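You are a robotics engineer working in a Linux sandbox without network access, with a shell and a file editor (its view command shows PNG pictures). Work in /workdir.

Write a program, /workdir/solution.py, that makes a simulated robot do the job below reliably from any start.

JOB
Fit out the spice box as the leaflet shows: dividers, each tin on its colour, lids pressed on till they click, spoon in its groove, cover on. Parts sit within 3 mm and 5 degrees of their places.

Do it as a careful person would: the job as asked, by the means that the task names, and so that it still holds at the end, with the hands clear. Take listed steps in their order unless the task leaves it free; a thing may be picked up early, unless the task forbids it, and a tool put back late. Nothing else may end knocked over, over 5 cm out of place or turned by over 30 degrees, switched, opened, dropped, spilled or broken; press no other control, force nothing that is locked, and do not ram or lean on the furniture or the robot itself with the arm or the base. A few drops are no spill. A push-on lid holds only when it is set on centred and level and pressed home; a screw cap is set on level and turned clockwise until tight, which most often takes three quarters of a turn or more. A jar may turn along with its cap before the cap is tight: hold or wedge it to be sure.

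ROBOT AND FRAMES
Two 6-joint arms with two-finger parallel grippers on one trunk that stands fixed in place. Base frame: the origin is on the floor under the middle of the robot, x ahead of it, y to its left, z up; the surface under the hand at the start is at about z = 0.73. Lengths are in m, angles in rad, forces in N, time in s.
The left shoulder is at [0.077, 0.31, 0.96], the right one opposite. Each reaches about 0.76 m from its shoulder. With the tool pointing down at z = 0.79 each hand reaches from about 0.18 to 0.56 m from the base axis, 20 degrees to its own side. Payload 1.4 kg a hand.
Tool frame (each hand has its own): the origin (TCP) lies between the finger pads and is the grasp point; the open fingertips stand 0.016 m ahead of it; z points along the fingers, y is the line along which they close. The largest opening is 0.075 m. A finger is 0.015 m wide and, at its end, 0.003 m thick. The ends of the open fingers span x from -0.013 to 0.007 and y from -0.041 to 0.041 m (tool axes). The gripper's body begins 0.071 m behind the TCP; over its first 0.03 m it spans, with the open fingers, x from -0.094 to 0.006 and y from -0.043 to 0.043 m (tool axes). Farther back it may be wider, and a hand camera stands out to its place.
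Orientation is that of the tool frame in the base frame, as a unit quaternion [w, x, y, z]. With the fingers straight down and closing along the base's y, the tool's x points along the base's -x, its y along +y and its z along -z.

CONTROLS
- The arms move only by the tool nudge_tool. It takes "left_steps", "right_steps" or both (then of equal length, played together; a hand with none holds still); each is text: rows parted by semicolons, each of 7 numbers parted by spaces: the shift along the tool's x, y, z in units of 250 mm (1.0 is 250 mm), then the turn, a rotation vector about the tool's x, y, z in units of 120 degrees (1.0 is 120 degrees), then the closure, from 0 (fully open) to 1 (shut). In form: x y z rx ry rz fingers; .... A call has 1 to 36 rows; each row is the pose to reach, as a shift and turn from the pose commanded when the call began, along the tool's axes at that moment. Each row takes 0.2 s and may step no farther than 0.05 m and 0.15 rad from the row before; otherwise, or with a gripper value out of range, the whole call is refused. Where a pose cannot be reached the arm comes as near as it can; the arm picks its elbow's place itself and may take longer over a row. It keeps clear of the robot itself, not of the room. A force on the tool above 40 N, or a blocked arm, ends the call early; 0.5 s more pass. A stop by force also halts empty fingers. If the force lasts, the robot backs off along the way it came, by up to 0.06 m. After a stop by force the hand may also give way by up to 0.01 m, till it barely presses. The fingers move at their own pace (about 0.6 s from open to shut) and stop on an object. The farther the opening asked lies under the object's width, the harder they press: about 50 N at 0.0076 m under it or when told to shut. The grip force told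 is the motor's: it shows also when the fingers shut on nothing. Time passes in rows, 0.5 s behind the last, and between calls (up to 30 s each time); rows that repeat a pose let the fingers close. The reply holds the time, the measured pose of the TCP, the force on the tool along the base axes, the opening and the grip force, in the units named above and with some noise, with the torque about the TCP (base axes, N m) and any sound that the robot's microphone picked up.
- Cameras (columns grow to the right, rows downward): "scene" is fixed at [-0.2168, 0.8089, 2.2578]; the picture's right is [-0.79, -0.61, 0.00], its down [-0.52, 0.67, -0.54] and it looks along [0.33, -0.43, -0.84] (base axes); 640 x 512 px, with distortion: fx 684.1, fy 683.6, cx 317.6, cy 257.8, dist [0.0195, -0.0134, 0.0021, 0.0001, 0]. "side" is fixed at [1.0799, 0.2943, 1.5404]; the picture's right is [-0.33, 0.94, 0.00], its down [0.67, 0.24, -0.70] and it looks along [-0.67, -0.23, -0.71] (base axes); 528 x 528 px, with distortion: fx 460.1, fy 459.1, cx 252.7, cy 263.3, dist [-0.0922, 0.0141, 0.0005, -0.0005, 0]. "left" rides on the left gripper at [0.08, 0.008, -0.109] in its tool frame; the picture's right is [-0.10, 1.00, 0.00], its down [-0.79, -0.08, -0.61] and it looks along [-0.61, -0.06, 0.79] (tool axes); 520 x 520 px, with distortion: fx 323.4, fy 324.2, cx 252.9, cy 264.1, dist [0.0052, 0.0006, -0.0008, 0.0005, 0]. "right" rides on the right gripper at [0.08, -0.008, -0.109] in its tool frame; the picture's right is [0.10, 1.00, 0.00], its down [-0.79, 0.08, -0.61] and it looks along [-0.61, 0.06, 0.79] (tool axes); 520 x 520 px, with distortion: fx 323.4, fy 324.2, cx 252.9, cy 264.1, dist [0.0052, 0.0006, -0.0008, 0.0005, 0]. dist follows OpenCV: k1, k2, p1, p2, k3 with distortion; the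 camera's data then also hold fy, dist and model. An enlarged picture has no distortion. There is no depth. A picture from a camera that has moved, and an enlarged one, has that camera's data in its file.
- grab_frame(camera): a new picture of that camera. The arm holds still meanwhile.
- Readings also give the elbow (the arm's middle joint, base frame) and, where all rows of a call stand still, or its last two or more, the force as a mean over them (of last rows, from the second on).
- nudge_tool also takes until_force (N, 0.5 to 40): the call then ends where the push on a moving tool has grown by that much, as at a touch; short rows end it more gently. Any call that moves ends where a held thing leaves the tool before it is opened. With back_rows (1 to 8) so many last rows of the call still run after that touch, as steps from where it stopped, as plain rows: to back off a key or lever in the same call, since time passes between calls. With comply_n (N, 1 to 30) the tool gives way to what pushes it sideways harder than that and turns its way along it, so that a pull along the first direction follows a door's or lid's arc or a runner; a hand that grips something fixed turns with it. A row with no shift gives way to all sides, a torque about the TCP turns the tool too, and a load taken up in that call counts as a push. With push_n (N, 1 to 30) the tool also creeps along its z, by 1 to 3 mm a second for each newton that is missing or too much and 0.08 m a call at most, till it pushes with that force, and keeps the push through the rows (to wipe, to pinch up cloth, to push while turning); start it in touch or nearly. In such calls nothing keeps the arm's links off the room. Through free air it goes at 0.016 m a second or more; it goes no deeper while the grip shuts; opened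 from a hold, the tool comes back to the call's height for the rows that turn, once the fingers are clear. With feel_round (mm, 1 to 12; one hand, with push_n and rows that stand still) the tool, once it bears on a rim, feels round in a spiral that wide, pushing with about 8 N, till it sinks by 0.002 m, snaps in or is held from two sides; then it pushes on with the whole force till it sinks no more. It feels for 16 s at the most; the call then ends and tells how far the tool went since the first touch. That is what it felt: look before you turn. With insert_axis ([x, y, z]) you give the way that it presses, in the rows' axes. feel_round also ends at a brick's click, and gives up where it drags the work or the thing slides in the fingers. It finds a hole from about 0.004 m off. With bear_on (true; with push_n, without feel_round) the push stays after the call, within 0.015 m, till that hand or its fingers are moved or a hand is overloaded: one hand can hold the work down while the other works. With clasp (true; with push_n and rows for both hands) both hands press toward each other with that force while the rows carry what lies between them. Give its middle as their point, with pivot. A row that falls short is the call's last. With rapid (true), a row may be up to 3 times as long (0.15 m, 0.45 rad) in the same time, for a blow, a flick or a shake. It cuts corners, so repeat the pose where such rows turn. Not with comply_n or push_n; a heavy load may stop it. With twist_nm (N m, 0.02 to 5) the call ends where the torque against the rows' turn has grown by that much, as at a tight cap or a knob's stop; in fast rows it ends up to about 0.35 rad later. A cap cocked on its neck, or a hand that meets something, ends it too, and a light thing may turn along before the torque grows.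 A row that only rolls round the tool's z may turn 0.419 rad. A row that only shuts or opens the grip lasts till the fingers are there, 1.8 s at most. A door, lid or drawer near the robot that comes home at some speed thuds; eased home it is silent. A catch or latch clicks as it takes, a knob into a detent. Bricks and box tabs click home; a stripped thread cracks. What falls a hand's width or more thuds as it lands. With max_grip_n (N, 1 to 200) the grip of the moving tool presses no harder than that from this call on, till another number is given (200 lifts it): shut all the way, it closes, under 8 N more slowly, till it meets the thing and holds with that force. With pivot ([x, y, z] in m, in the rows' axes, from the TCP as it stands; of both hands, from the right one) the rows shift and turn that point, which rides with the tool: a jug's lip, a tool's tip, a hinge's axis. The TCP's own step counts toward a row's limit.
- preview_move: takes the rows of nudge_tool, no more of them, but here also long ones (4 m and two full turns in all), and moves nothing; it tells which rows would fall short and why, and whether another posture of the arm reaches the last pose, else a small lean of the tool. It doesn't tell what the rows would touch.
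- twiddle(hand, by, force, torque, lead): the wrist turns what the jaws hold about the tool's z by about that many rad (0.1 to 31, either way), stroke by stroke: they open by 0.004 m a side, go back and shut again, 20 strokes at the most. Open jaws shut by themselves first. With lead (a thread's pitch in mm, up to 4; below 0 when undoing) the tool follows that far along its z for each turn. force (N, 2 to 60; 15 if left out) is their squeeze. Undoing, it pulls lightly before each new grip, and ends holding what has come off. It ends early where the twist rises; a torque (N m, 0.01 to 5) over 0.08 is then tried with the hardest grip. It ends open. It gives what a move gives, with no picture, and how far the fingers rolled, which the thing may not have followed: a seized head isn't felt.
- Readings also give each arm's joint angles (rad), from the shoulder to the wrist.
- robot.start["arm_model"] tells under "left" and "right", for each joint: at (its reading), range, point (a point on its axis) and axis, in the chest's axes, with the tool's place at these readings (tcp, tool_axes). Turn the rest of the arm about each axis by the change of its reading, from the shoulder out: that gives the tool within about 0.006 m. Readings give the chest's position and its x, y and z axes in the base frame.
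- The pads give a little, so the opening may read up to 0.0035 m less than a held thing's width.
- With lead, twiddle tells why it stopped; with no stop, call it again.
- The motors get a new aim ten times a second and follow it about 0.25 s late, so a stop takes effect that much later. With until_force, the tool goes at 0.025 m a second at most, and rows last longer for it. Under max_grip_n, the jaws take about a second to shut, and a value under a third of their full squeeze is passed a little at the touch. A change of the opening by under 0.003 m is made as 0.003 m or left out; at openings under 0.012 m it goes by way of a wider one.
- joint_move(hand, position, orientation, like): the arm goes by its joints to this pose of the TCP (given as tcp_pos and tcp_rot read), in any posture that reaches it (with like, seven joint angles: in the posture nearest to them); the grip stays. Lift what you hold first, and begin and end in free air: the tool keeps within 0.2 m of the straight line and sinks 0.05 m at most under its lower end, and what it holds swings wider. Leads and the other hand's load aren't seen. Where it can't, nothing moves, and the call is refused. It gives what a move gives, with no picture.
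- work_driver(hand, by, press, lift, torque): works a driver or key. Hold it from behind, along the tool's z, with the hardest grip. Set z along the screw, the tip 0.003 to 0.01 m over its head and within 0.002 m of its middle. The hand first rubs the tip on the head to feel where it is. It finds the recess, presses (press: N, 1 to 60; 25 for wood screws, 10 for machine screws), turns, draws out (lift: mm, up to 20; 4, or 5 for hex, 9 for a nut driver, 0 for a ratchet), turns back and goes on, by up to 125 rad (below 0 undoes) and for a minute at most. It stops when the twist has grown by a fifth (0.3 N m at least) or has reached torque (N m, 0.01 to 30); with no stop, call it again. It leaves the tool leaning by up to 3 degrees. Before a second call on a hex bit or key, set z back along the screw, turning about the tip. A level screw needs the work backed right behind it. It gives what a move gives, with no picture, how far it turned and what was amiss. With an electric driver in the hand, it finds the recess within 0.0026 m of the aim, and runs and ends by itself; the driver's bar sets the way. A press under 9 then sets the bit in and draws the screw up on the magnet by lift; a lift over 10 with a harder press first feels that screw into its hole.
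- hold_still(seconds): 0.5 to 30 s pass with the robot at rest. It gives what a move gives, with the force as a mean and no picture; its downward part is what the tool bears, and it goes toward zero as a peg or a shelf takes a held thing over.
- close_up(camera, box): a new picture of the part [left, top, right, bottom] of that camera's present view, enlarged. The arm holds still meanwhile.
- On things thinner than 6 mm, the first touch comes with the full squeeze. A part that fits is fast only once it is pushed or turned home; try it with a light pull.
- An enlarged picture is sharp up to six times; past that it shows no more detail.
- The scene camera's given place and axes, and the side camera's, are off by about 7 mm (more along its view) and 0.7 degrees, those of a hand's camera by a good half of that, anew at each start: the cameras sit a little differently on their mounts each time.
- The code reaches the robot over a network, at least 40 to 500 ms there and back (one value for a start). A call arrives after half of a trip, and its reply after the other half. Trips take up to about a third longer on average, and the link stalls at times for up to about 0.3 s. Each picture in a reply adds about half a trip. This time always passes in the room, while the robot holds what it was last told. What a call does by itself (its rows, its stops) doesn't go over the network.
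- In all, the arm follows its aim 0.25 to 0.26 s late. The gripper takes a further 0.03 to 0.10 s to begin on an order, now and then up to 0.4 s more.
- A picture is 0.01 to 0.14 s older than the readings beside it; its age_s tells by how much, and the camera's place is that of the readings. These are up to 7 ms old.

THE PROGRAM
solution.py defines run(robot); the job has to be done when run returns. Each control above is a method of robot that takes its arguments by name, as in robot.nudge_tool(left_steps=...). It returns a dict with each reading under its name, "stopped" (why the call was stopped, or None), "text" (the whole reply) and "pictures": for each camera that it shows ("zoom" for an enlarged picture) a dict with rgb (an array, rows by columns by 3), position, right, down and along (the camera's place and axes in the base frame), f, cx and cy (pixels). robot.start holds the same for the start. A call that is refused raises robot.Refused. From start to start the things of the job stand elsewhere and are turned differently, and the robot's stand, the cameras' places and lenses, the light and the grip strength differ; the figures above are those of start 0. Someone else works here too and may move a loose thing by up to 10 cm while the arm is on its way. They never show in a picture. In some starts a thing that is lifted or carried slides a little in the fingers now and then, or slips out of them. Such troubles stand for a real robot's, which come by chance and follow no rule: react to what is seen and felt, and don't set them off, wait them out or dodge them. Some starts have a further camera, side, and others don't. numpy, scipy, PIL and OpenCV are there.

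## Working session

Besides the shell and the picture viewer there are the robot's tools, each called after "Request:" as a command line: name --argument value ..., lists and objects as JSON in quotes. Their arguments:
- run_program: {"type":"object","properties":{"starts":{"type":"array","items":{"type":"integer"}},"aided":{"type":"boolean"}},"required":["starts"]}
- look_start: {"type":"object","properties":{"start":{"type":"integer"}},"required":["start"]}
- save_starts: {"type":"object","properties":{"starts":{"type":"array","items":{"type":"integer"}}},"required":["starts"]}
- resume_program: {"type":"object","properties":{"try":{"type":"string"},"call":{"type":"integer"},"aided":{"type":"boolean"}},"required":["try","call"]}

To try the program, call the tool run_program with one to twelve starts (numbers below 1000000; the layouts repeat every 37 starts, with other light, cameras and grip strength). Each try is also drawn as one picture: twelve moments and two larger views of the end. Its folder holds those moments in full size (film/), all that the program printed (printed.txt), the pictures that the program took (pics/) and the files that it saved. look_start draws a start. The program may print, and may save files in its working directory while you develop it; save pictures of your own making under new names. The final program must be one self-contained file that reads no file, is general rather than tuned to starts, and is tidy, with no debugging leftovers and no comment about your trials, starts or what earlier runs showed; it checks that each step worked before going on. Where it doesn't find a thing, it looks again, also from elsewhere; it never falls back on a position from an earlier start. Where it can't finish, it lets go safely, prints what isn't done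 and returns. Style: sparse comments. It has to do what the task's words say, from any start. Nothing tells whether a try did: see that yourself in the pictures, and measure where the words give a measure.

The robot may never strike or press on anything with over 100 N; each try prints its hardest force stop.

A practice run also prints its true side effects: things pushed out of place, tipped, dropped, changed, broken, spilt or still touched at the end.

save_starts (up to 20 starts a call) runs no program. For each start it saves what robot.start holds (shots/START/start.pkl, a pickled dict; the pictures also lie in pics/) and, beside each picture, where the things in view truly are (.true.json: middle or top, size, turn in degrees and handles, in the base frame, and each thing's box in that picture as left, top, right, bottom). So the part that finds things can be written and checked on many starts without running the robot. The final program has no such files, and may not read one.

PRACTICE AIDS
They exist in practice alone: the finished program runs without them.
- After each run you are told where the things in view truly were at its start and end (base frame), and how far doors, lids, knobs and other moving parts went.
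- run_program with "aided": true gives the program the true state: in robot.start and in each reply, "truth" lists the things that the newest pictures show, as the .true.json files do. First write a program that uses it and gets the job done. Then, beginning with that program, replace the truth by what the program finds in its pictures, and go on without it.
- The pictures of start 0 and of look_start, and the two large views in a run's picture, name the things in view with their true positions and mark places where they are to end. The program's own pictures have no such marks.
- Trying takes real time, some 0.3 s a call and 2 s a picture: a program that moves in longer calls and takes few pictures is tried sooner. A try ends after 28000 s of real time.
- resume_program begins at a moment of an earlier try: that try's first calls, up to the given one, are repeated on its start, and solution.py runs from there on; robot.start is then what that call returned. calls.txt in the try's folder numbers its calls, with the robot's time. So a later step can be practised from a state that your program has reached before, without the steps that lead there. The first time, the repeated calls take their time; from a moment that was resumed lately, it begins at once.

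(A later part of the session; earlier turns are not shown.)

```bash
cd /workdir && cat src/arm.py src/grasps.py
```

```text
from kin import *  #dev
from shapes import *  #dev

OPEN = 0.075
ROW = np.array([0.25] * 3 + [np.radians(120)] * 3)
MASSES = np.array([0, 1.4, 0.98, 0.46, 0.35, 0.7])
# Errors of an arm: six joint zeros, the give of four joints under load, and the place and tilt of its foot.
ERROR_MEAN = np.r_[np.radians([0, 0.26, -0.77, 0.3, 0, 0, 0.05, 0.13, 0.54, 1]), 0.002, -0.001, -0.0027, 0, -0.0145]
ERROR_SPREAD = np.r_[np.radians([0.5, 0.25, 0.3, 2.5, 2, 2.5, 0.02, 0.07, 0.1, 0.2]), 0.012, 0.004, 0.002, 0.004, 0.006]
# How far each joint may rest from its aim, held by friction.
PLAY = np.radians([0.15, 0.25, 0.3, 0.48, 0.5, 0.53])


class Trouble(Exception):
    pass


def raised(T, height):
    return frame(UP * height) @ T


class Link:
    """The robot, with its latest readings."""

    def __init__(self, robot):
        self.robot, self.last = robot, robot.start

    def call(self, control, **arguments):
        try:
            reply = getattr(self.robot, control)(**arguments)
        except self.robot.Refused as refusal:
            raise Trouble(f"{control} was refused: {refusal}")
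        if "left_tcp_pos" in reply:
            self.last = reply
        return reply


class Arm:
    """One arm. Poses are true poses of the TCP unless they are called told."""

    def __init__(self, link, name):
        self.link, self.name = link, name
        self.chain = Chain(link.last, name)
        self.mount = MOUNT[name]
        self.errors = ERROR_MEAN.copy()
        self.aim, self.unsure = self.told(), False
        self.lens, self.skew = None, np.eye(4)
        self.closure = float(np.clip(1 - self.reading("opening") / OPEN, 0, 1))

    def reading(self, what):
        return self.link.last[f"{self.name}_{what}"]

    def told(self):
        return frame(self.reading("tcp_pos"), from_quat(self.reading("tcp_rot")))

    def sensitivity(self, told):
        """The tool's shift and turn, in base axes, for each of the arm's errors."""
        q = self.chain.joints(told)
        P, A, T = self.chain.axes(q)
        centres = np.array([P[0], (P[1] + P[2]) / 2, (P[2] + P[3]) / 2, (P[3] + P[4]) / 2, P[5],
                            apply(T, [-0.03, 0, -0.11])])
        torque = [A[i] @ np.cross(MASSES[i:] @ (centres[i:] - P[i]), -9.81 * UP) for i in range(1, 5)]
        J = np.vstack([np.cross(A, T[:3, 3] - P).T, A.T])
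        tilt = np.vstack([np.cross(np.eye(3)[:2], T[:3, 3] - P[0]).T, np.eye(3)[:, :2]])
        return q, np.hstack([J, J[:, 1:5] * torque, np.eye(6)[:, :3], tilt]), np.array(torque)

    def true(self, told):
        q, _, torque = self.sensitivity(told)
        e, foot = self.errors, frame(self.chain.point[0])
        bent = q + e[:6] + np.r_[0, e[6:10] * torque, 0]
        return foot @ twist(np.r_[e[10:], 0]) @ inv(foot) @ self.chain.fk(bent) @ inv(self.chain.fk(q)) @ told

    def order(self, T):
        told = T
        for _ in range(3):
            told = told @ inv(self.true(told)) @ T
        return told

    def pose(self):
        return self.true(self.told())

    def slack(self, T):
        foot = frame(self.chain.point[0])
        q = self.chain.joints(foot @ inv(foot @ twist(np.r_[self.errors[10:], 0])) @ T)
        return min(self.chain.slack(q - self.errors[:6]), self.chain.slack(q) + 0.05)

    def reaches(self, T, margin=0.06):
        return self.slack(T) > margin

    def nearest(self, T):
        """T, drawn in toward the shoulder or pushed out as far as it takes to reach it."""
        out = np.r_[unit(T[:2, 3] - self.chain.base), 0]
        for shift in np.r_[0, np.outer(np.arange(0.005, 0.2, 0.005), [-1, 1]).ravel()]:
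            if self.reaches(frame(out * shift) @ T):
                return frame(out * shift) @ T
        return None

    def route(self, A, B, step=0.035):
        """Poses from A to B that turn about the vertical as far as they can, so that a load stays upright."""
        w, _, _, z = to_quat(B[:3, :3] @ A[:3, :3].T)
        turn = wrap(2 * np.arctan2(z, w))
        for turn in (turn, turn - 2 * np.pi * np.sign(turn)):
            rest = rotvec(A[:3, :3].T @ rot(-UP * turn) @ B[:3, :3])
            n = int(max(np.linalg.norm(B[:3, 3] - A[:3, 3]) / step, (abs(turn) + np.linalg.norm(rest)) / 0.13)) + 1
            path = [frame(A[:3, 3] + (B[:3, 3] - A[:3, 3]) * s, rot(UP * turn * s) @ A[:3, :3] @ rot(rest * s))
                    for s in np.arange(1, n) / n]
            path = [T if self.reaches(T, 0.02) else self.nearest(T) for T in path]
            if all(T is not None for T in path):
                return path + [B]
        return None

    def send(self, aims, **options):
        """Play told poses as rows; the reply is that of the last call or of the one that stopped."""
        rows = [self.aim]
        for T in aims:
            d = untwist(inv(rows[-1]) @ T)
            n = int(max(np.linalg.norm(d[:3]) / 0.045, np.linalg.norm(d[3:]) / 0.145)) + 1
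            rows += [rows[-1] @ twist(d * k / n) for k in range(1, n + 1)]
        for first in range(1, len(rows), 36):
            part = rows[first:first + 36]
            text = "; ".join(" ".join(f"{v:.5f}" for v in [*untwist(inv(self.aim) @ T) / ROW, self.closure])
                             for T in part)
            reply = self.link.call("nudge_tool", **{f"{self.name}_steps": text}, **options)
            self.aim = part[-1]
            if reply["stopped"] or "out of reach" in reply["text"] or "push_n" in options:
                self.aim, self.unsure = self.told(), True
                break
        return reply

    def follow(self, path, **options):
        return self.send([self.order(T) for T in path], **options)

    def move(self, T, step=0.035, rest=2, **options):
        path = self.route(self.true(self.aim), T, step)
        if path is None:
            raise Trouble(f"the {self.name} arm finds no way")
        return self.follow(path + [T] * rest, **options)

    def sync(self):
        """In free air, give the aim anew where a stop or a push has left it unknown."""
        if self.unsure:
            self.link.call("joint_move", hand=self.name, position=self.aim[:3, 3].tolist(),
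                           orientation=to_quat(self.aim[:3, :3]), like=self.reading("joint angles"))
            self.unsure = False

    def shaken(self, aims, sizes):
        """Told poses with every joint swung to and fro by so many times its play."""
        swing = PLAY * [1, 0.6, -0.6, 1, 1, 1]
        return [self.chain.fk(self.chain.joints(T) + swing * size * (-1) ** (k // 2))
                for k, (T, size) in enumerate(zip(aims, sizes))]

    def wrist_turns(self, point, shift, yaw=0.0):
        """Turns of the three wrist joints that shift a point of the tool sideways and turn it about the vertical."""
        J = self.chain.jacobian(self.chain.joints(self.aim))
        J[:3] += np.cross(J[3:].T, self.aim[:3, :3] @ point).T
        return np.r_[0, 0, 0, np.linalg.solve(J[[0, 1, 5], 3:], np.r_[shift[:2], yaw])]

    def wiggle(self, aims, point, axes, sizes):
        """Go through told poses while the wrist sways a point along two level axes and about the vertical."""
        k = np.arange(1, len(aims) + 1)
        turns = np.array([self.wrist_turns(point, axes[:3, 0]), self.wrist_turns(point, axes[:3, 1]),
                          self.wrist_turns(point, 0 * UP, 1)])
        waves = np.sin(2 * np.pi * np.outer(k, [1 / 4.3, 1 / 8, 1 / 5.5])) * sizes @ turns
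        fade = np.minimum((len(aims) - k) / 6, 1)
        return self.send([self.chain.fk(self.chain.joints(T) + w * f) for T, w, f in zip(aims, waves, fade)])

    def line(self, shift, step):
        n = int(np.linalg.norm(shift) / step) + 1
        return [frame(shift * k / n) @ self.aim for k in range(1, n + 1)]

    def slide(self, shift, step=0.004, **options):
        return self.send(self.line(np.asarray(shift, float), step), **options)

    def lag(self, T):
        """T, moved out by as much as the hand trails inward on its way down."""
        return frame(0.0016 * np.r_[unit(T[:2, 3] - self.chain.base), 0]) @ T

    def descend(self, T, height):
        """Come down on T from this height, with the joints freed of their friction and their lag made up for."""
        top = self.nearest(raised(T, height))
        path = [self.order(P) for P in self.route(self.true(self.aim), top, 0.015)]
        path += self.shaken([path[-1]] * 9, np.linspace(2.5, 0, 9))
        return self.send(path + [self.order(self.lag(P)) for P in self.route(top, T, 0.005)])

    def trim(self, T, point=(0, 0, 0), level=0.0007, upright=np.inf, tries=6):
        """Bring a point of the tool to where T has it: sideways by the light wrist joints, in height by the shoulder."""
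        last = np.zeros(6)
        for attempt in range(tries + 1):
            now = self.pose()
            miss = np.r_[apply(T, point) - apply(now, point), rotvec(T[:3, :3] @ now[:3, :3].T)[2]]
            high = abs(miss[2]) > upright
            if attempt == tries or (np.hypot(*miss[:2]) < level and abs(miss[3]) < 6 * level and not high):
                return miss
            q, aim = np.array(self.reading("joint angles"))[JOINTS], self.chain.joints(self.aim)
            J = self.chain.jacobian(q)
            J[:3] += np.cross(J[3:].T, now[:3, :3] @ point).T
            rows, joints = ([0, 1, 2, 3], [1, 3, 4, 5]) if high else ([0, 1, 3], [3, 4, 5])
            turn = np.zeros(6)
            turn[joints] = np.clip(np.linalg.solve(J[[0, 1, 2, 5]][np.ix_(rows, joints)], miss[rows]), -0.03, 0.03)
            way = np.sign(turn) * (np.abs(turn) > 0.001)
            ahead = np.where(way == last, np.clip(way * (aim - q), 0.8 * PLAY, 2 * PLAY), 0.8 * PLAY)
            goal, last = np.where(way != 0, q + turn + way * ahead, aim), np.where(way != 0, way, last)
            self.send([self.chain.fk(aim + (goal - aim) * s) for s in (0.6, 1)])

    def grip(self, opening, **options):
        self.closure = float(np.clip(1 - opening / OPEN, 0, 1))
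        return self.send([self.aim] * 2, **options)

    def look(self, box=None):
        if box is None:
            view = self.lens = View(self.link.call("grab_frame", camera=self.name)["pictures"][self.name])
        else:
            view = View(self.link.call("close_up", camera=self.name, box=box)["pictures"]["zoom"])
        view.arm, view.opening = self, self.reading("opening")
        self.place(view)
        return view

    def zoom(self, P):
        """An enlarged picture of the points P."""
        uv = self.lens.pixels(apply(inv(self.pose() @ self.mount), P))
        half = np.clip(np.ptp(uv, axis=0).max() / 2 + 4, 44, 250)
        centre = np.clip((uv.min(0) + uv.max(0)) / 2, half, self.lens.w - half)
        return self.look([int(v) for v in (*(centre - half), *(centre + half))])

    def place(self, view):
        """Give a view its true pose and mark what the gripper hides."""
        view.tool = self.true(view.told @ inv(MOUNT[self.name]))
        view.T = view.tool @ self.mount
        view.blocked[:] = 0
        for part in gripper_parts(view.opening):
            view.block(apply(view.tool, part), 0.02)
from arm import *  #dev
from things import *  #dev
from plan0 import *  #dev

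LEANS = np.radians(np.arange(-25, 56, 5))


class Grasp:
    """The tool's pose in a thing's frame, with the fingertips' lowest corner at the height `foot`."""

    def __init__(self, x, foot, yaw, lean, width, wide, cost=0.0):
        R, pinch = pointing(yaw, lean), 0.0105
        height = foot + (0.0157 - pinch) * np.cos(lean) + 0.0055 * abs(np.sin(lean))
        self.T = frame([x, 0, height] - R @ [0, 0, pinch], R)
        self.lean, self.width, self.wide = lean, width, wide
        self.loose = width + 0.008
        self.cost = cost + 4 * lean ** 2 + 30 * max(abs(lean) - 0.45, 0) ** 2


def divider_grasps(half):
    best = 0.072 - half
    return [Grasp(x, 0.004, 0, lean, 0.005, 0.019, 25 * abs(x - best) + 4 * lean ** 2)
            for x in best + np.arange(-0.05, 0.021, 0.01) if abs(x) < 0.7 * half for lean in LEANS[1:-4]]


def tin_grasps():
    return [Grasp(0, 0.0305, 0, lean, 0.047, 0.066) for lean in LEANS]


def lid_grasps():
    return [Grasp(0, 0.0112, 0, lean, 0.0143, 0.032) for lean in LEANS]


def spoon_grasps():
    return [Grasp(x, 0, yaw, lean, 0.006, 0.022, 20 * abs(x - 0.005))
            for x in (-0.015, -0.005, 0.005, 0.015) for yaw in turns(2) for lean in LEANS[:-3]]


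def cover_grasps():
    return [Grasp(0, 0.0555, yaw, lean, 0.0224, 0.045, 4 * lean ** 2) for yaw in turns(18) for lean in LEANS[2:-4]]


def strain(arm, T):
    """What speaks against the posture that holds the tool at T; infinite where it is out of reach."""
    idle = PARK["right" if arm.name == "left" else "left"]
    if np.linalg.norm(apply(T, [[0, 0, 0], [0.08, 0, -0.11], [0, 0, -0.2]])[:, :2] - idle[:2], axis=1).min() < 0.2:
        return np.inf
    slack = arm.slack(T)
    if slack > 0.05:
        slack = min(slack, arm.slack(raised(T, 0.03)) + 0.02)
    return np.inf if slack < 0.05 else 40 * max(0.22 - slack, 0) ** 2 + 0.05 * arm.chain.joints(T)[5] ** 2


def efforts(world, arm, thing, T, placing):
    """For each grasp of a thing at T: the least cost, and which of the thing's like poses has it."""
    stances, found = [T @ flat(0, 0, 0, yaw) for yaw in thing.symmetry], []
    for grasp in thing.grasps:
        P, room = hand_points(grasp.loose if placing else grasp.wide)
        best = (np.inf, None)
        for cost, k in sorted((strain(arm, S @ grasp.T), k) for k, S in enumerate(stances)):
            if cost >= best[0]:
                break
            gap = world.clearance(apply(stances[k] @ grasp.T, P), room, thing)
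            cost += 150 * max(0.005 - gap, 0) if gap > 0.001 else np.inf
            best = min(best, (cost, stances[k]), key=lambda b: b[0])
        found.append(best)
    return found


class Trip:
    """The cheapest way for one arm to carry a thing from one pose to another, given the efforts at both."""

    def __init__(self, arm, thing, picks, places):
        costs = [g.cost + a[0] + b[0] for g, a, b in zip(thing.grasps, picks, places)]
        k = int(np.argmin(costs))
        self.arm, self.thing, self.cost, self.grasp = arm, thing, costs[k], thing.grasps[k]
        self.source, self.target = picks[k][1], places[k][1]

    def goal(self, height=0.0):
        """The tool's pose that holds the thing so high over its seat."""
        return raised(self.base.T @ self.seat @ inv(self.held), height)
```

```bash
cd /workdir && cat src/job.py
```

```text
from calib import *  #dev
from grasps import *  #dev
from plan0 import *  #dev
from devkit import mm  #dev

SAFE = TABLE + 0.17
RELAY = 1.2
LOOKOUT = {"left": (0.29, 0.47, 1.05), "right": (0.28, -0.28, 1.05)}
SEATS = [flat(0, 0), flat(0.03, 0, 0, np.pi / 2), flat(-0.03, 0, 0, np.pi / 2)]
SPOON_SEAT = flat(0, -0.079, 0.012)
COVER_SEAT = flat(0, -0.01825, 0.02)
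LID_SEAT = flat(0, 0, 0.035)


def note(*words):  #dev
    print(*words, file=open("notes.txt", "a"))  #dev


class Job:
    def __init__(self, robot):
        self.link = Link(robot)
        self.arms = [Arm(self.link, name) for name in ("left", "right")]
        self.world = world = World()
        for thing, half in zip(world.dividers, (0.09, 0.06, 0.06)):
            thing.kind, thing.grasps, thing.symmetry, thing.half = "divider", divider_grasps(half), turns(2), half
        for thing in world.tins.values():
            thing.kind, thing.grasps, thing.symmetry = "tin", tin_grasps(), turns(24)
        for thing in world.lids:
            thing.kind, thing.grasps, thing.symmetry = "lid", lid_grasps(), turns(24)
        world.spoon.kind, world.spoon.grasps, world.spoon.symmetry = "spoon", spoon_grasps(), turns(1)
        world.cover.kind, world.cover.grasps, world.cover.symmetry = "cover", cover_grasps(), turns(2)
        self.bare = np.zeros((0, 2))

    def survey(self):
        world, views, sightings = self.world, [], []

        def look(arm):
            view = arm.look()
            views.append(view)
            fit = sight_box(view)
            if fit:
                sightings.append((view, inv(view.T) @ fit.T, fit.info))
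            return view

        def adjust():
            view, seen, _ = max(sightings, key=lambda s: s[2][2, 2])
            T = view.T @ seen
            world.box.put(calibrate(self.arms, sightings, flat(*T[:2, 3], TABLE + FLOOR, yaw_of(T)))[0])
            for view in views:
                view.arm.place(view)

        for arm in self.arms:
            find_mount(arm, [look(arm)])
            arm.closure = 1.0
            for pose in SURVEY[arm.name]:
                arm.move(survey_pose(arm, *pose), rest=3)
                look(arm)
            adjust()
            arm.closure, own = 0.0, []
            for T in calibration_poses(arm, world.box.T[:3, 3], 4):
                arm.move(T, rest=3)
                own.append(look(arm))
            find_mount(arm, own)
            self.park(arm)
        adjust()
        world.find_room(views)
        plan = Plan(views)
        for thing in [world.cover, world.rack, *sorted(world.tins.values(), key=lambda t: "black" in t.name),
                      *world.lids, world.spoon]:
            thing.sure = world.locate(thing, plan)
        note("survey", [f"{t.name[:3]}{t.sure * 100:.0f}" for t in world.things if hasattr(t, "sure")])  #dev
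        self.bare = plan.bare()

    def park(self, arm):
        if np.linalg.norm(arm.true(arm.aim)[:3, 3] - park_pose(arm)[:3, 3]) > 0.02:
            self.travel(arm, park_pose(arm))

    def travel(self, arm, T):
        """To T by way of the safe height."""
        start = arm.true(arm.aim)
        stops = [start]
        if np.linalg.norm(T[:2, 3] - start[:2, 3]) > 0.04 or np.linalg.norm(untwist(inv(start) @ T)[3:]) > 0.3:
            stops += [arm.nearest(raised(P, SAFE - P[2, 3])) for P in (start, T) if P[2, 3] < SAFE]
        path = []
        for A, B in zip(stops, stops[1:] + [T]):
            path += arm.route(A, B)
        reply = arm.follow(path + [T] * 2)
        if reply["stopped"]:
            raise Trouble(reply["stopped"])
        arm.sync()

    def trips(self, thing, source, target):
        return [Trip(arm, thing, efforts(self.world, arm, thing, source, False),
                     efforts(self.world, arm, thing, target, True)) for arm in self.arms]

    def plan(self, thing, goal):
        """The next trip: to the goal, or to a spot on the table from where that is easier."""
        world = self.world
        picks = [efforts(world, arm, thing, thing.T, False) for arm in self.arms]
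        places = [efforts(world, arm, thing, goal, True) for arm in self.arms]

        def best(sources, targets):
            return min((Trip(arm, thing, a, b) for arm, a, b in zip(self.arms, sources, targets)), key=lambda t: t.cost)

        trip = best(picks, places)
        trip.final, total = True, trip.cost
        if total > RELAY + 0.2 and thing.kind != "divider":
            for spot in self.spots(thing):
                first = best(picks, [efforts(world, arm, thing, spot, True) for arm in self.arms])
                second = best([efforts(world, arm, thing, spot, False) for arm in self.arms], places)
                if RELAY + first.cost + second.cost < total:
                    trip, trip.final, total = first, False, RELAY + first.cost + second.cost
        if not np.isfinite(total):
            raise Trouble(f"the {thing.name} is out of reach")
        return trip

    def spots(self, thing):
        """Free places on the table where a thing can be put down, handy for both arms."""
        world, size = self.world, 0.06 if thing.kind == "spoon" else thing.radius
        xy = lattice((0.2, -0.25), (0.55, 0.45), 0.01)
        bare = cKDTree(self.bare)
        xy = xy[[bare.query(p + disc(size + 0.006, 0.008))[0].max() < 0.005 for p in xy]]
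        xy = xy[world.distance(np.column_stack([xy, np.full(len(xy), TABLE + 0.004)]), world.others(thing)) > size + 0.02]
        chosen = []
        for wish in ((0.33, 0.02), (0.38, -0.06), (0.33, 0.12), (0.42, 0.0)) if len(xy) else ():
            p = xy[np.argmin(np.linalg.norm(xy - wish, axis=1))]
            if all(np.linalg.norm(p - c) > 0.02 for c in chosen):
                chosen.append(p)
        return [flat(*p, TABLE, yaw) for p in chosen for yaw in (turns(6) if thing.kind == "spoon" else [0])]

    def pick(self, trip):
        world, arm, thing, grasp = self.world, trip.arm, trip.thing, trip.grasp
        T = trip.source @ grasp.T
        mate = self.other(arm)
        if min(np.linalg.norm(mate.pose()[:2, 3] - P[:2, 3]) for P in (T, trip.target)) < 0.27 or mate.pose()[2, 3] < 0.93:
            self.park(mate)
        height = max(0.03, TABLE + 0.075 - T[2, 3])
        arm.closure = 1 - grasp.wide / OPEN
        self.travel(arm, arm.nearest(raised(T, height)))
        view, turn = arm.look(), inv(thing.T) @ trip.source
        if thing.kind == "divider":
            fit = world.fit(world.rack, world.rack.T, view)
            world.rack.put(fit.T)
            note(" rack", round(fit.support, 2), fit.count)  #dev
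            fit = Fit([view], thing.shape, thing.T, [0.002, 0.001, 0.0005, 0.003, 0.002, 0.005],
                      world.around(thing, thing.T), reach=(0.002, 0.001))
        else:
            fit = world.fit(thing, thing.T, view)
        note(" seen", round(fit.support, 2), fit.count, mm(untwist(inv(thing.T) @ fit.T)))  #dev
        if fit.support < 0.45:
            raise Trouble(f"the {thing.name} is not where it was")
        thing.put(fit.T)
        stance = thing.T @ turn
        T = flat(*stance[:3, 3], yaw_of(stance)) @ grasp.T
        arm.descend(T, height - 0.008)
        n = self.link.robot.count()  #dev
        miss = arm.trim(T, [0, 0, 0.01], 0.0008, 0.0015)
        note(" trim", self.link.robot.count() - n, mm(miss))  #dev
        trip.held = inv(arm.pose()) @ stance
        arm.grip(0)
        note(" grip", arm.reading("opening"), arm.reading("grip_force"))  #dev
        if abs(arm.reading("opening") + 0.001 - grasp.width) > 0.0035:
            raise Trouble(f"the {thing.name} was missed")
        trip.held[1, 3] = 0
        if thing in world.tins.values() or thing in world.lids:
            self.bare = np.vstack([self.bare, disc(0.035, 0.004) + thing.T[:2, 3]])
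        world.rack.riders = [r for r in world.rack.riders if r[0] is not thing]
        thing.T = None
        arm.slide(UP * 0.02, 0.005)

    def other(self, arm):
        return self.arms[arm is self.arms[0]]

    def watch(self, arm):
        """Have an idle arm look at the box from its own side."""
        eye = np.array(LOOKOUT[arm.name])
        way = self.world.box.T[:3, 3] - eye
        R = pointing(np.arctan2(way[1], way[0]), np.arctan2(np.hypot(*way[:2]), -way[2]) - 0.32)
        T = frame(eye - R @ arm.mount[:3, 3], R)
        if np.linalg.norm(untwist(inv(arm.true(arm.aim)) @ T)) > 0.06:
            arm.closure = 0.0
            self.travel(arm, T)
            arm.skew = np.eye(4)

    def views(self, arm, *loose):
        """A picture from this hand and one from the other, each set right by the box, which is placed anew."""
        world, box, mate = self.world, self.world.box, self.other(arm)
        own = arm.look()
        scene = [(t.shape, t.T) for t in world.others(box, world.leaflet)] + [(s, own.tool @ T) for s, T in loose]
        far = mate.zoom(apply(box.T, lattice((-0.105, -0.11, -0.01), (0.105, 0.075, 0.06), 0.1)))
        far.T = mate.skew @ far.T
        for part in gripper_parts(own.opening):
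            far.block(apply(own.tool, part), 0.005)
        fit = Fit([own], box.shape, box.T, [0.01, 0.01, 0.004, 0.015, 0.015, 0.05], scene, [0.008, 0.008, 0, 0, 0, 0.04])
        sight = Fit([far], box.shape, box.T, [0.01, 0.01, 0.01, 0.01, 0.01, 0.02], scene, [0.01, 0.01, 0, 0, 0, 0.02])
        self.said = "box %.2f/%d %.2f/%d moved " % (fit.support, fit.count, sight.support, sight.count) + mm(untwist(inv(box.T) @ fit.T))  #dev
        self.debug = [fit, sight]  #dev
        box.put(flat(*fit.T[:2, 3], box.T[2, 3], yaw_of(fit.T)))
        own.T, own.tool = box.T @ inv(fit.T) @ own.T, box.T @ inv(fit.T) @ own.tool
        mate.skew, far.T = box.T @ inv(sight.T) @ mate.skew, box.T @ inv(sight.T) @ far.T
        return own, far

    def observe(self, trip):
        """The held thing's pose from its seat."""
        world, thing = self.world, trip.thing
        trip.views = views = self.views(trip.arm, (thing.shape, trip.held))
        tool = inv(trip.held)
        pinch = flat(*apply(tool, [0, 0, 0.005]), np.arctan2(-tool[0, 1], tool[1, 1]))
        fit = Fit(views, thing.shape, views[0].tool @ trip.held, [0.004, 0.0006, 0.004, 0.006, 0.06, 0.005],
                  [(t.shape, t.T) for t in world.others(world.leaflet)], [0.003, 0, 0.005, 0, 0.08, 0],
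                  (0.002, 0.0012, 0.0008), 0.03, pinch)
        trip.held = inv(views[0].tool) @ fit.T
        X = inv(trip.base.T @ trip.seat) @ fit.T
        self.debug.append(fit)  #dev
        note("  obs", mm(untwist(X)), "| %.2f/%d" % (fit.support, fit.count), mm(untwist(trip.grasp.T @ trip.held)), "|", self.said, "| F", trip.arm.reading("wrist_force")[2], "c", self.link.robot.count())  #dev
        return X

    def bring(self, thing, base, seat):
        """Carry a thing to its seat on another one."""
        while True:
            trip = self.plan(thing, base.T @ seat)
            note(thing.name, trip.arm.name, "final" if trip.final else "relay", "cost %.2f lean %.0f" % (trip.cost, np.degrees(trip.grasp.lean)), "t", self.link.last["t"], "call", self.link.robot.count())  #dev
            trip.base, trip.seat = base, inv(base.T) @ trip.target
            self.pick(trip)
            if trip.final:
                break
            self.put_down(trip)
        getattr(self, "set_" + thing.kind)(trip)
        thing.done = True

    def hover(self, trip, height):
        self.travel(trip.arm, trip.arm.nearest(trip.goal(height)))
        self.watch(self.other(trip.arm))
        return self.observe(trip)

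    def centre(self, trip, height, level=0.0008):
        """Come down to this height over the seat and line the thing up there."""
        arm = trip.arm
        arm.descend(trip.goal(height), min(0.02, max((arm.true(arm.aim) @ inv(trip.goal(height)))[2, 3] - 0.005, 0.002)))
        X = self.observe(trip)
        n = self.link.robot.count()  #dev
        miss = arm.trim(trip.goal(X[2, 3]), trip.held[:3, 3], level)
        note("  trim", self.link.robot.count() - n, mm(miss))  #dev

    def let_go(self, trip, height=0.035):
        arm = trip.arm
        trip.thing.put(arm.pose() @ trip.held)
        arm.grip(trip.grasp.loose)
        arm.slide(UP * height, 0.008)
        arm.sync()

    def put_down(self, trip):
        arm, thing = trip.arm, trip.thing
        goal = trip.target @ inv(trip.held)
        self.travel(arm, arm.nearest(raised(goal, 0.055)))
        arm.descend(raised(goal, -0.004), 0.03)
        self.let_go(trip)
        thing.put(flat(*thing.T[:2, 3], TABLE, yaw_of(thing.T)))

    def check(self, trip):
        """Where a thing has come to rest, from its seat."""
        world, thing = self.world, trip.thing
        thing.T = None
        views = self.views(trip.arm)
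        seat = trip.base.T @ trip.seat
        fit = Fit(views, thing.shape, seat, [0.005, 0.005, 0.005, 0.03, 0.03, 0.05 if len(thing.symmetry) < 3 else 0.001],
                  [(t.shape, t.T) for t in world.others(world.leaflet)], [0.004, 0.004, 0.004, 0, 0, 0], (0.002, 0.0012, 0.0008), 0.03)
        self.debug.append(fit)  #dev
        note("  rests", mm(untwist(inv(seat) @ fit.T)), "| %.2f/%d" % (fit.support, fit.count), self.said, "c", self.link.robot.count())  #dev
        return inv(seat) @ fit.T

    def fix(self, trip, offset):
        trip.base.riders.append((trip.thing, trip.seat @ offset))
        trip.base.put(trip.base.T)

    def set_divider(self, trip):
        arm, half, bias = trip.arm, trip.thing.half, np.zeros(3)
        self.hover(trip, 0.05)
        arm.descend(trip.goal(0.031), 0.012)
        for step in range(14):
            X = self.observe(trip)
            target, foot = trip.base.T @ trip.seat, trip.held[:3, 3]
            ends = X[2, 3] + half * X[2, 0] * np.array([-1, 1])
            if ends.max() < 0.0012:
                break
            if ends.max() < 0.0268:
                way = untwist(inv(arm.aim) @ arm.order(trip.goal(max(X[2, 3] - 0.012, -0.005))))
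                arm.wiggle([arm.aim @ twist(way * min(1, k / 9)) for k in range(1, 13)], foot, target, [0.002, 0.002, 0.012])
                continue
            bias -= 0.6 * np.r_[X[:2, 3], yaw_of(X)]
            pitch = np.clip(untwist(X)[4], -0.02, 0.02) * (ends.min() < 0.0265)
            T = target @ flat(*bias[:2], 0.029 - half * abs(pitch), bias[2]) @ frame(R=rot([0, pitch, 0])) @ inv(trip.held)
            arm.wiggle([arm.order(raised(arm.lag(T), -0.007 * min(1, k / 24))) for k in range(1, 31)],
                       foot, target, [0.0025, 0.005, 0.026])
        else:
            raise Trouble(f"the {trip.thing.name} does not go into its slots")
        self.let_go(trip, 0.045)
        self.check(trip)
        self.fix(trip, np.eye(4))

    def set_tin(self, trip):
        self.hover(trip, 0.06)
        self.centre(trip, 0.032, 0.0012)
        self.centre(trip, 0.003)
        trip.arm.slide(-UP * 0.006, 0.002)
        self.observe(trip)  #dev
        self.let_go(trip, 0.04)
        self.fix(trip, flat(*self.check(trip)[:2, 3]))

    def set_lid(self, trip):
        world, arm, tin = self.world, trip.arm, trip.base
        self.hover(trip, 0.045)
        fit = Fit(trip.views, tin.shape, tin.T, [0.003, 0.003, 0.001, 0.002, 0.002, 0.001],
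                  [(t.shape, t.T) for t in world.others(world.leaflet, tin)] + [(trip.thing.shape, trip.views[0].tool @ trip.held)])
        note("  tin", round(fit.support, 2), fit.count, mm(untwist(inv(tin.T) @ fit.T)))  #dev
        self.centre(trip, 0.009, 0.0005)
        self.observe(trip)
        for k in range(7):
            reply = arm.slide(-UP * 0.006, 0.001)
            note("  push", reply["stopped"], [(k, v) for k, v in reply.items() if not k.startswith(("left", "right", "chest", "text", "truth", "pict", "stop"))])  #dev
            self.observe(trip)
            if "click" in reply["text"]:
                break
        arm.slide(UP * 0.006 * max(k - 1, 0))
        self.let_go(trip)
        self.check(trip)
        self.fix(trip, np.eye(4))

    def set_spoon(self, trip):
        self.hover(trip, 0.06)
        self.centre(trip, 0.02)
        for k in range(6):
            trip.arm.slide(-UP * 0.005)
            self.observe(trip)
            if trip.arm.reading("wrist_force")[2] > 6:
                break
        self.let_go(trip, 0.065)
        self.check(trip)

    def set_cover(self, trip):
        self.hover(trip, 0.05)
        self.centre(trip, 0.012)
        for k in range(4):
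            trip.arm.slide(-UP * 0.005)
            self.observe(trip)
        self.let_go(trip, 0.04)
        self.check(trip)

    def steps(self):
        world = self.world
        for thing, seat in zip(world.dividers, SEATS):
            yield thing, world.box, seat
        for colour, thing in world.tins.items():
            yield thing, world.box, flat(*SPOTS[colour])
        for thing, tin in zip(world.lids, world.tins.values()):
            yield thing, tin, LID_SEAT
        yield world.spoon, world.box, SPOON_SEAT
        yield world.cover, world.box, COVER_SEAT
```

```bash
cd /workdir && cat src/fit.py src/shapes.py src/tones.py
```

```text
from core import *  #dev

ANY, SKIP = np.zeros(3), np.full(3, np.nan)
LIGHTER = unit([1, 1, 1])
WARMER = unit([0.55, 0.2, -0.75])


class Shape:
    """A thing's edges and solids in its own frame.

    An edge has a face on its left and one on its right, and an expected change of log colour:
    `rim` from the thing to what lies behind it, `crease` from the left face to the right one.
    """

    def __init__(self):
        self.rows = np.zeros((0, 7, 3))
        self.walls, self.blocks, self.drums = [], [], []
        self.trust = 1.0

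    def add(self, *columns):
        self.rows = np.concatenate([self.rows, np.stack(np.broadcast_arrays(*columns, self.trust), 1)])

    def line(self, a, b, left=UP, right=UP, rim=SKIP, crease=SKIP, step=0.004):
        a, b = np.asarray(a, float), np.asarray(b, float)
        n = max(2, round(np.linalg.norm(b - a) / step))
        self.add(a + np.outer((np.arange(n) + 0.5) / n, b - a), unit(b - a), left, right, rim, crease)

    def outline(self, corners, z, rim=SKIP, crease=SKIP, face="top", step=0.004):
        """A level polygon, anticlockwise: a solid's top or foot, a hole's mouth, or paint."""
        for a, b in zip(corners, np.roll(corners, -1, 0)):
            a, b = np.r_[a, z], np.r_[b, z]
            self.line(a, b, *self.faces(face, unit(np.cross(b - a, UP))), rim, crease, step)

    def ring(self, r, z, rim=SKIP, crease=SKIP, face="top", at=(0, 0), n=48):
        a = np.linspace(0, 2 * np.pi, n, endpoint=False)
        out = np.column_stack([np.cos(a), np.sin(a), 0 * a])
        self.add(np.r_[at, z] + r * out, np.cross(UP, out), *self.faces(face, out), rim, crease)

    @staticmethod
    def faces(face, out):
        slope = 0.8 * out + 0.6 * UP
        return {"top": (UP, out), "foot": (out, -UP), "mouth": (-out, UP), "paint": (UP, UP), "band": (out, out),
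                "above slope": (UP, slope), "below slope": (slope, out)}[face]

    def block(self, low, high):
        self.blocks.append((low, high))

    def edges(self, eye):
        """Points, tangents, expected contrasts and weights of the edges that face the eye."""
        P, D, left, right, rim, crease, trust = self.rows.transpose(1, 0, 2)
        look = unit(eye - P)
        a, b = np.sum(left * look, 1, keepdims=True), np.sum(right * look, 1, keepdims=True)
        want = np.where((a > 0) & (b > 0), crease, np.where(a > 0, rim, -rim))
        ok = (np.maximum(a, b)[:, 0] > 0.12) & ~np.isnan(want[:, 0])
        parts = [(P[ok], D[ok], want[ok], trust[ok, 0])]
        for r, z0, z1, rim in self.walls:
            far = np.hypot(*eye[:2])
            for side in (1, -1) if far > 1.5 * r else ():
                a = np.arctan2(eye[1], eye[0]) + side * np.arccos(r / far)
                P = np.array([[r * np.cos(a), r * np.sin(a), z] for z in np.arange(z0, z1, 0.0015)])
                parts.append((P, np.tile(side * UP, (len(P), 1)), np.tile(rim, (len(P), 1)), np.ones(len(P))))
        return [np.concatenate(c) for c in zip(*parts)]

    def hides(self, eye, P, grow=0.0):
        """Which of the points P lie behind one of the solids."""
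        d = P - eye
        d = np.where(np.abs(d) < 1e-9, 1e-9, d)
        end = 1 - 0.0003 / np.linalg.norm(d, axis=1)
        hidden = np.zeros(len(P), bool)
        for low, high in self.blocks:
            t0, t1 = (np.subtract(low, grow) - eye) / d, (np.add(high, grow) - eye) / d
            hidden |= np.maximum(np.minimum(t0, t1).max(1), 0) < np.minimum(np.maximum(t0, t1).min(1), end)
        for r, z0, z1 in self.drums:
            a, b = np.sum(d[:, :2] ** 2, 1), d[:, :2] @ eye[:2]
            root = np.sqrt(np.maximum(b * b - a * (eye[:2] @ eye[:2] - (r + grow) ** 2), 0))
            t0, t1 = (z0 - grow - eye[2]) / d[:, 2], (z1 + grow - eye[2]) / d[:, 2]
            enter = np.maximum((-b - root) / a, np.minimum(t0, t1))
            hidden |= np.maximum(enter, 0) < np.minimum(np.minimum((-b + root) / a, np.maximum(t0, t1)), end)
        return hidden

    def distance(self, P):
        """How far each of the points P lies outside the solids."""
        gaps = [np.maximum(low - P, P - high) for low, high in self.blocks]
        gaps += [np.column_stack([np.hypot(P[:, 0], P[:, 1]) - r, np.maximum(z0 - P[:, 2], P[:, 2] - z1)])
                 for r, z0, z1 in self.drums]
        return np.min([np.linalg.norm(np.maximum(g, 0), axis=1) + np.minimum(g.max(1), 0) for g in gaps], 0)


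class Trace:
    """A shape's visible edges in one view, with the picture's contrast across each of them."""

    def __init__(self, view, shape, T, others, reach):
        self.view = view
        eye = apply(inv(T), view.T[:3, 3])
        P, D, want, trust = shape.edges(eye)
        W = apply(T, P)
        ok = (apply(inv(view.T), W)[:, 2] > 0.02) & view.clear(view.project(W)) & ~shape.hides(eye, P, -0.0001)
        for other, pose in others:
            ok[ok] = ~other.hides(apply(inv(pose), view.T[:3, 3]), apply(inv(pose), W[ok]), 0.001)
        along = view.project(apply(T, P + 1e-4 * D)) - view.project(W)
        scale = view.f[0] / np.linalg.norm(P - eye, axis=1)
        ok &= np.linalg.norm(along, axis=1) > 2e-5 * scale
        self.P, self.trust, self.scale, want, along = P[ok], trust[ok], scale[ok], want[ok], unit(along[ok])
        self.uv, self.normal = view.project(W[ok]), np.column_stack([-along[:, 1], along[:, 0]])
        if not ok.any():
            return
        self.span = int(np.clip(reach * np.median(self.scale), 3, 70))
        self.steps = np.arange(-self.span, self.span + 1.0)
        at = self.uv[:, None] + self.normal[:, None] * np.arange(-self.span - 2, self.span + 3)[:, None]
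        strip = sum(view.sample(at + k * along[:, None]) for k in (-1.5, -0.5, 0.5, 1.5)) / 4
        self.slope = strip[:, 2:] - strip[:, :-2]
        logs = np.log(strip + 12)
        change = logs[:, 3:-1] - logs[:, 1:-3]
        score = np.where(want.any(1)[:, None], np.einsum("nsc,nc->ns", change, want), np.linalg.norm(change, axis=2))
        self.score = np.maximum(score, 0) * view.clear(at[:, 2:-2])

    def jacobian(self, T):
        """How each edge moves across itself, in pixels, with a twist of the thing."""
        C = inv(self.view.T) @ T
        X, n = apply(C, self.P), self.normal * self.view.f
        g = np.column_stack([n, -np.sum(n * X[:, :2], 1) / X[:, 2]]) / X[:, 2:] @ C[:3, :3]
        return np.hstack([g, np.cross(self.P, g)])

    def match(self, faint):
        s, i = self.score, np.arange(len(self.P))
        peak = (s >= np.roll(s, 1, 1)) & (s >= np.roll(s, -1, 1)) & (s > faint)
        best = np.argmax(peak * s ** 0.5 * np.exp(-1.5 * (self.steps / self.span) ** 2), 1)
        self.found = peak[i, best] & (np.abs(self.steps[best]) < self.span)
        line = np.einsum("nsc,nc->ns", self.slope, unit(self.slope[i, best + 1]))
        a, b, c = line[i, best], line[i, best + 1], line[i, best + 2]
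        fine = np.clip(0.5 * (c - a) / np.maximum(2 * b - a - c, 1e-3), -0.8, 0.8)
        self.seen = self.uv + self.normal * (self.steps[best] + fine)[:, None]
        self.weight = self.found * self.trust * np.minimum(s[i, best] / (3 * faint), 1)

    def miss(self, T):
        return np.sum((self.seen - self.view.project(apply(T, self.P))) * self.normal, 1)


class Fit:
    """The pose T that lays a shape's edges on those in the views, near a guess.

    The guess's spread `sigma` and the range to `search` are twists of the frame `about`, given in the shape's.
    """

    def __init__(self, views, shape, guess, sigma, others=(), search=None, reach=(0.003, 0.0015, 0.001), faint=0.05,
                 about=np.eye(4)):
        R = about[:3, :3]
        self.basis = np.block([[R, np.cross(about[:3, 3], R.T).T], [0 * R, R]])
        self.T, self.support, self.count, self.info = guess, 0.0, 0, np.zeros((6, 6))
        self.look = lambda r: [t for t in (Trace(v, shape, self.T, others, r) for v in views) if len(t.P)]
        if search is not None:
            self.search(np.asarray(search, float))
        prior = np.linalg.inv(self.basis * np.square(sigma) @ self.basis.T)
        for r in reach:
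            self.traces = self.look(r)
            if not self.traces:
                self.support = self.count = 0
                return
            for t in self.traces:
                t.match(faint)
            weight = np.concatenate([t.weight for t in self.traces])
            span = np.concatenate([np.full(len(t.P), t.span) for t in self.traces])
            J = np.vstack([t.jacobian(self.T) for t in self.traces])
            for soft in (0.4, 0.3, 0.2, 0.15, 0.15):
                miss = np.concatenate([t.miss(self.T) for t in self.traces])
                w = weight / (1 + (miss / (soft * span)) ** 2) ** 2
                self.info = (J.T * w) @ J
                pull = (J.T * w) @ miss - prior @ untwist(inv(guess) @ self.T)
                self.T = self.T @ twist(np.linalg.solve(self.info + prior, pull))
        self.good = (weight > 0) & (np.abs(miss) < np.maximum(0.3 * span, 0.9))
        self.support, self.count = self.good.mean(), int(self.good.sum())
        self.spread = np.sqrt(np.diag(np.linalg.inv(self.info + prior)))

    def search(self, half):
        """Move to the best pose on a grid of this half width in each of the six freedoms."""
        traces = self.look(0.001)
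        if not traces:
            return
        lever = np.r_[1, 1, 1, np.full(3, max(np.linalg.norm(t.P, axis=1).max() for t in traces))]
        used = np.count_nonzero(half)
        cell = max((np.prod(2 * (half * lever)[half > 0]) / 6000) ** (1 / used), 0.0005)
        axes = [np.linspace(-h, h, 1 + 2 * int(np.ceil(h * k / cell))) for h, k in zip(half, lever)]
        grid = np.stack(np.meshgrid(*axes), -1).reshape(-1, 6).astype(np.float32)
        total = np.zeros(len(grid))
        for t in self.look(np.linalg.norm(half * lever) + 0.001):
            score = (t.score / (t.score + 0.2)).astype(np.float32)
            wide = int(cell * np.median(t.scale) / 2)
            score = cv2.dilate(score, np.ones((1, 2 * wide + 1), np.uint8))
            score = np.pad(score, ((0, 0), (1, 1)))
            J = (t.jacobian(self.T) @ self.basis).astype(np.float32)
            for i in range(len(J)):
                total += score[i, np.clip(grid @ J[i] + t.span + 1.5, 0, 2 * t.span + 2).astype(int)]
        best = np.argmax(total * (1 - 0.03 * np.sum((grid / np.maximum(half, 1e-9)) ** 2, 1)))
        self.T = self.T @ twist(self.basis @ grid[best])
from fit import *  #dev
from tones import *  #dev
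import functools  #dev

TABLE = 0.73
FLOOR = 0.01
SPOTS = {"red": (0.06, 0.03), "yellow": (0.0, 0.03), "green": (-0.06, 0.03),
         "blue": (0.06, -0.03), "black": (0.0, -0.03), "purple": (-0.06, -0.03)}
FINGER = np.array([[6.3, 23.5, -52.4], [5.5, 7.7, -12.4], [5.4, 2.9, 15.2], [4.4, 0.5, 15.7],
                   [-6.1, 0.5, 15.7], [-18.9, 0.45, 1.25], [-54, 2.7, -38.6]]) / 1000


def finger_shape(opening):
    s = Shape()
    for side in (1, -1):
        V = ((FINGER + [0, opening / 2, 0]) * [1, side, 1])[::side]
        for a, b in zip(V, V[1:]):
            s.line(a, b, [1, 0, 0], [1, 0, 0], crease=LIGHTER, step=0.0012 if max(a[2], b[2]) > 0.01 else 0.003)
    return s


def gripper_parts(opening):
    """Convex sets of points, in the tool's frame, that hold the fingers and the gripper's body."""
    parts = [np.array([[x, y, z] for x in (-0.09, 0.006) for y in (-0.05, 0.05) for z in (-0.069, -0.11)])]
    for side in (1, -1):
        V = np.vstack([FINGER, [[0.007, 0.002, -0.07], [0.007, 0.025, -0.07], [-0.07, 0.025, -0.07],
                                [-0.07, 0.002, -0.07], [0.0055, 0, -0.0124], [-0.031, 0, -0.0124]]])
        V = (V + [0, opening / 2, 0]) * [1, side, 1]
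        parts += [V[V[:, 2] > -0.013], V[V[:, 2] < -0.012]]
    return parts


@functools.cache
def hand_points(opening):
    """Points on the hand in the tool's frame, and how much room each one wants."""
    z = np.r_[15.7, 13:-12:-3, -16:-71:-9] / 1000
    back = np.interp(-z, -FINGER[4:, 2], FINGER[4:, 0])
    thick = np.interp(-z, -FINGER[2::-1, 2], FINGER[2::-1, 1])
    finger = np.array([[0.0055 + (b - 0.0055) * s, opening / 2 + t * k, h]
                       for h, b, t in zip(z, back, thick) for s in np.linspace(0, 1, 5) for k in (0, 1)])
    body = np.vstack([lattice((-0.094, -0.045, -0.2), (0.006, 0.045, -0.071), 0.022),
                      lattice((0.03, -0.03, -0.15), (0.1, 0.03, -0.1), 0.022)])
    P = np.vstack([finger, finger * [1, -1, 1], body])
    return P, np.clip(-0.1 * P[:, 2], 0, 0.01)


def lattice(low, high, step):
    axes = [np.linspace(a, b, int((b - a) / step + 1.5)) for a, b in zip(low, high)]
    return np.stack(np.meshgrid(*axes), -1).reshape(-1, len(axes))


def oblong(x0, x1, y0, y1):
    return np.array([[x0, y0], [x1, y0], [x1, y1], [x0, y1]])


def contrast(inside, outside):
    """The direction of the change in log colour from one material to another."""
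    a, b, light = np.subtract(MATERIALS[outside][:3], MATERIALS[inside][:3])
    return unit([light + a, light, light + b])


def box_shape():
    """The box, from the middle of its six spots on its floor."""
    s = Shape()
    s.trust = 3
    for colour, at in SPOTS.items():
        s.ring(0.0227, 0, crease=contrast(colour, "table"), face="paint", at=at, n=28)
    s.trust = 1
    s.outline(oblong(-0.0878, 0.0878, -0.0578, 0.0578), 0, crease=-LIGHTER, face="paint")
    s.trust = 0.3
    s.outline(oblong(-0.0877, 0.0877, -0.0578, 0.0578), 0.028, rim=LIGHTER, crease=LIGHTER, face="mouth")
    s.outline(oblong(-0.0621, 0.0621, -0.0943, -0.064), 0.028, rim=ANY, crease=LIGHTER, face="mouth")
    lip, shoulder = oblong(-0.0932, 0.0932, -0.0998, 0.0632), oblong(-0.0994, 0.0994, -0.106, 0.0694)
    s.outline(lip, 0.027, crease=-LIGHTER)
    s.trust = 0.6
    s.outline(lip, 0.0278, rim=LIGHTER, face="above slope")
    s.outline(shoulder, 0.02, rim=LIGHTER, crease=-LIGHTER, face="below slope")
    for x0, x1, y0, y1, z in [(-93, -88, -99.5, 63, 27.5), (88, 93, -99.5, 63, 27.5),
                              (-93, 93, 58, 63, 27.5), (-93, 93, -64, -58, 27.5),
                              (-93, 93, -99.5, -94.5, 27.5), (-99, -93, -106, 69, 20),
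                              (93, 99, -106, 69, 20), (-99, 99, 63, 69, 20),
                              (-99, 99, -106, -94.5, 20), (-99, 99, -106, 69, 0)]:
        s.block(np.array([x0, y0, -10]) / 1000, np.array([x1, y1, z]) / 1000)
    return s


def tin_shape(colour):
    s = Shape()
    label = LIGHTER if colour == "black" else contrast(colour, "table")
    s.ring(0.02367, 0.0075, crease=label, face="band", n=36)
    s.ring(0.02367, 0.0315, crease=-label, face="band", n=36)
    s.walls.append((0.02367, 0.008, 0.03, label))
    s.ring(0.0212, 0.042, crease=LIGHTER, rim=-LIGHTER, face="mouth")
    s.ring(0.02236, 0.042, rim=ANY, crease=ANY)
    s.drums += [(0.022, 0, 0.0417), (0.0234, 0, 0.0345)]
    return s


def lid_shape():
    s = Shape()
    s.ring(0.02456, 0.0085, rim=WARMER, crease=-LIGHTER)
    s.ring(0.00715, 0.0233, rim=LIGHTER, n=24)
    s.ring(0.006, 0.0085, rim=LIGHTER, face="foot", n=16)
    s.walls.append((0.00715, 0.018, 0.023, LIGHTER))
    s.drums += [(0.0056, 0.008, 0.017), (0.007, 0.017, 0.023), (0.0245, 0, 0.0082)]
    return s


def divider_shape(half, notches=()):
    """A divider, from the middle of its lower edge."""
    s = Shape()
    ends = [-half, *(x + dx for x in notches for dx in (-0.003, 0.003)), half]
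    for x0, x1 in zip(ends[::2], ends[1::2]):
        s.outline(oblong(x0 + 0.0002, x1 - 0.0002, -0.0024, 0.0024), 0.0258, rim=ANY, crease=-LIGHTER, step=0.0015)
    s.outline(oblong(-half, half, -0.0024, 0.0024), 0.0002, rim=ANY, face="foot", step=0.003)
    s.block((-half + 0.0005, -0.0021, 0.0005), (half - 0.0005, 0.0021, 0.0255))
    return s


def rack_shape():
    s = Shape()
    s.outline(oblong(-0.054, 0.054, -0.0475, 0.0475), 0.006, rim=contrast("brown", "table"))
    for x0, x1 in ((-0.0475, -0.0365), (0.0365, 0.0475)):
        for y0, y1 in ((-0.0475, -0.0375), (-0.0305, -0.0035), (0.0035, 0.0305), (0.0375, 0.0475)):
            s.outline(oblong(x0, x1, y0, y1), 0.016, crease=-LIGHTER, rim=ANY)
            s.block((x0 + 0.001, y0 + 0.001, 0), (x1 - 0.001, y1 - 0.001, 0.015))
    s.block((-0.053, -0.0465, 0), (0.053, 0.0465, 0.005))
    return s


def spoon_shape():
    """The spoon, from the middle of its length, with its bowl toward +x."""
    s = Shape()
    handle = [[0.023, 0.00237, 0.0034], [-0.0538, 0.00424, 0.0025], [-0.0538, -0.00424, 0.0025], [0.023, -0.00237, 0.0034]]
    for a, b in zip(handle, handle[1:]):
        s.line(a, b, crease=WARMER, step=0.002)
    a = np.linspace(-2.8, 2.8, 36)
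    s.add(np.column_stack([0.0383 + 0.0152 * np.cos(a), 0.01055 * np.sin(a), 0.0062 + 0 * a]),
          unit(np.column_stack([-0.0152 * np.sin(a), 0.01055 * np.cos(a), 0 * a])), UP, UP, SKIP, WARMER)
    s.block((-0.054, -0.004, 0), (0.023, 0.004, 0.002))
    s.block((0.025, -0.009, 0), (0.052, 0.009, 0.003))
    return s


def cover_shape():
    s = Shape()
    s.outline(oblong(-0.0995, 0.0995, -0.08775, 0.08775), 0.051, rim=LIGHTER, crease=-LIGHTER)
    s.outline(oblong(-0.0995, 0.0995, -0.08775, 0.08775), 0, rim=LIGHTER, face="foot")
    gold = contrast("brass", "brown")
    s.outline(oblong(-0.0875, 0.0875, -0.0765, 0.0765), 0.051, crease=gold, face="paint")
    s.outline(oblong(-0.0852, 0.0852, -0.0742, 0.0742), 0.051, crease=-gold, face="paint")
    s.ring(0.014, 0.052, crease=gold, face="paint", n=24)
    s.ring(0.0112, 0.074, rim=ANY, n=24)
    s.drums += [(0.007, 0.05, 0.066), (0.011, 0.066, 0.0735)]
    s.block((-0.099, -0.087, 0), (0.099, 0.087, 0.0505))
    return s


def leaflet_shape():
    """The leaning leaflet and its stand as steps, from the middle of its lower edge."""
    s = Shape()
    for z in np.arange(0, 0.26, 0.02):
        s.block((0.577 * z, -0.215, 0), (0.25, 0.215, z + 0.02))
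    return s
from core import *  #dev

# Log colour of each material: red less green, blue less green, green less the table's; then their spreads.
MATERIALS = {
    "table": (0.16, -0.29, 0.0, 0.06, 0.09, 0.6),
    "red": (0.9, -0.1, -0.9, 0.28, 0.15, 0.6),
    "yellow": (0.19, -1.15, -0.1, 0.12, 0.35, 0.7),
    "green": (-0.55, -0.53, -0.3, 0.3, 0.2, 0.6),
    "blue": (-0.33, 0.45, -0.55, 0.25, 0.25, 0.6),
    "purple": (0.35, 0.52, -0.75, 0.18, 0.28, 0.6),
    "black": (0.02, -0.01, -1.0, 0.09, 0.12, 0.5),
    "felt": (0.9, 0.2, -1.1, 0.3, 0.15, 0.6),
    "brown": (0.36, -0.17, -0.75, 0.15, 0.1, 0.45),
    "steel": (-0.02, 0.0, 0.05, 0.08, 0.1, 0.5),
    "paper": (0.01, -0.03, 0.1, 0.07, 0.1, 0.5),
    "knob": (0.0, 0.0, -0.85, 0.1, 0.12, 0.3),
    "brass": (0.18, -0.75, 0.0, 0.15, 0.25, 0.7),
    "cinnamon": (0.45, -0.26, -0.68, 0.08, 0.08, 0.35),
    "ginger": (0.18, -0.38, -0.08, 0.05, 0.06, 0.35),
    "seeds": (-0.05, -0.5, -0.18, 0.09, 0.09, 0.45),
    "pepper": (0.05, -0.02, -1.12, 0.06, 0.07, 0.35),
    "cloves": (0.21, -0.07, -1.05, 0.06, 0.07, 0.35),
}
FILLINGS = {"red": "cinnamon", "yellow": "ginger", "green": "seeds", "blue": "seeds", "black": "pepper",
            "purple": "cloves"}


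def tones(view):
    """Log colours with the camera's cast and exposure taken out, judged by the table's wood."""
    logs = np.log(cv2.GaussianBlur(view.img, (0, 0), 0.7) + 10)
    out = np.dstack([logs[..., 0] - logs[..., 1], logs[..., 2] - logs[..., 1], logs[..., 1]])
    some = out[::4, ::4][(view.blocked[::4, ::4] == 0) & (view.img[::4, ::4].max(2) < 250)]
    some, wood = some[some[:, 2] > np.log(70)], np.array([0.16, -0.29, np.log(140)])
    found = wood
    for radius in (0.2, 0.12, 0.1):
        near = some[np.linalg.norm(some[:, :2] - found[:2], axis=1) < radius]
        found = np.median(near, 0) if len(near) > 150 else found
    return (out - found + [*wood[:2], 0]).astype(np.float32)


def likeness(view, material):
    if view.maps is None:
        view.maps = {"tones": tones(view)}
    if material == "bare" and material not in view.maps:
        light = cv2.GaussianBlur(view.maps["tones"][..., 2], (0, 0), 1.2)
        edges = cv2.dilate(np.abs(light - cv2.GaussianBlur(light, (0, 0), 3)), np.ones((5, 5), np.uint8))
        view.maps[material] = likeness(view, "table") / (1 + (edges / 0.05) ** 4)
    if material not in view.maps:
        m = np.array(MATERIALS[material], np.float32)
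        d = np.sum(((view.maps["tones"] - m[:3]) / m[3:]) ** 2, 2)
        view.maps[material] = 1 / (1 + (d / 2) ** 3)
    return view.maps[material]
```

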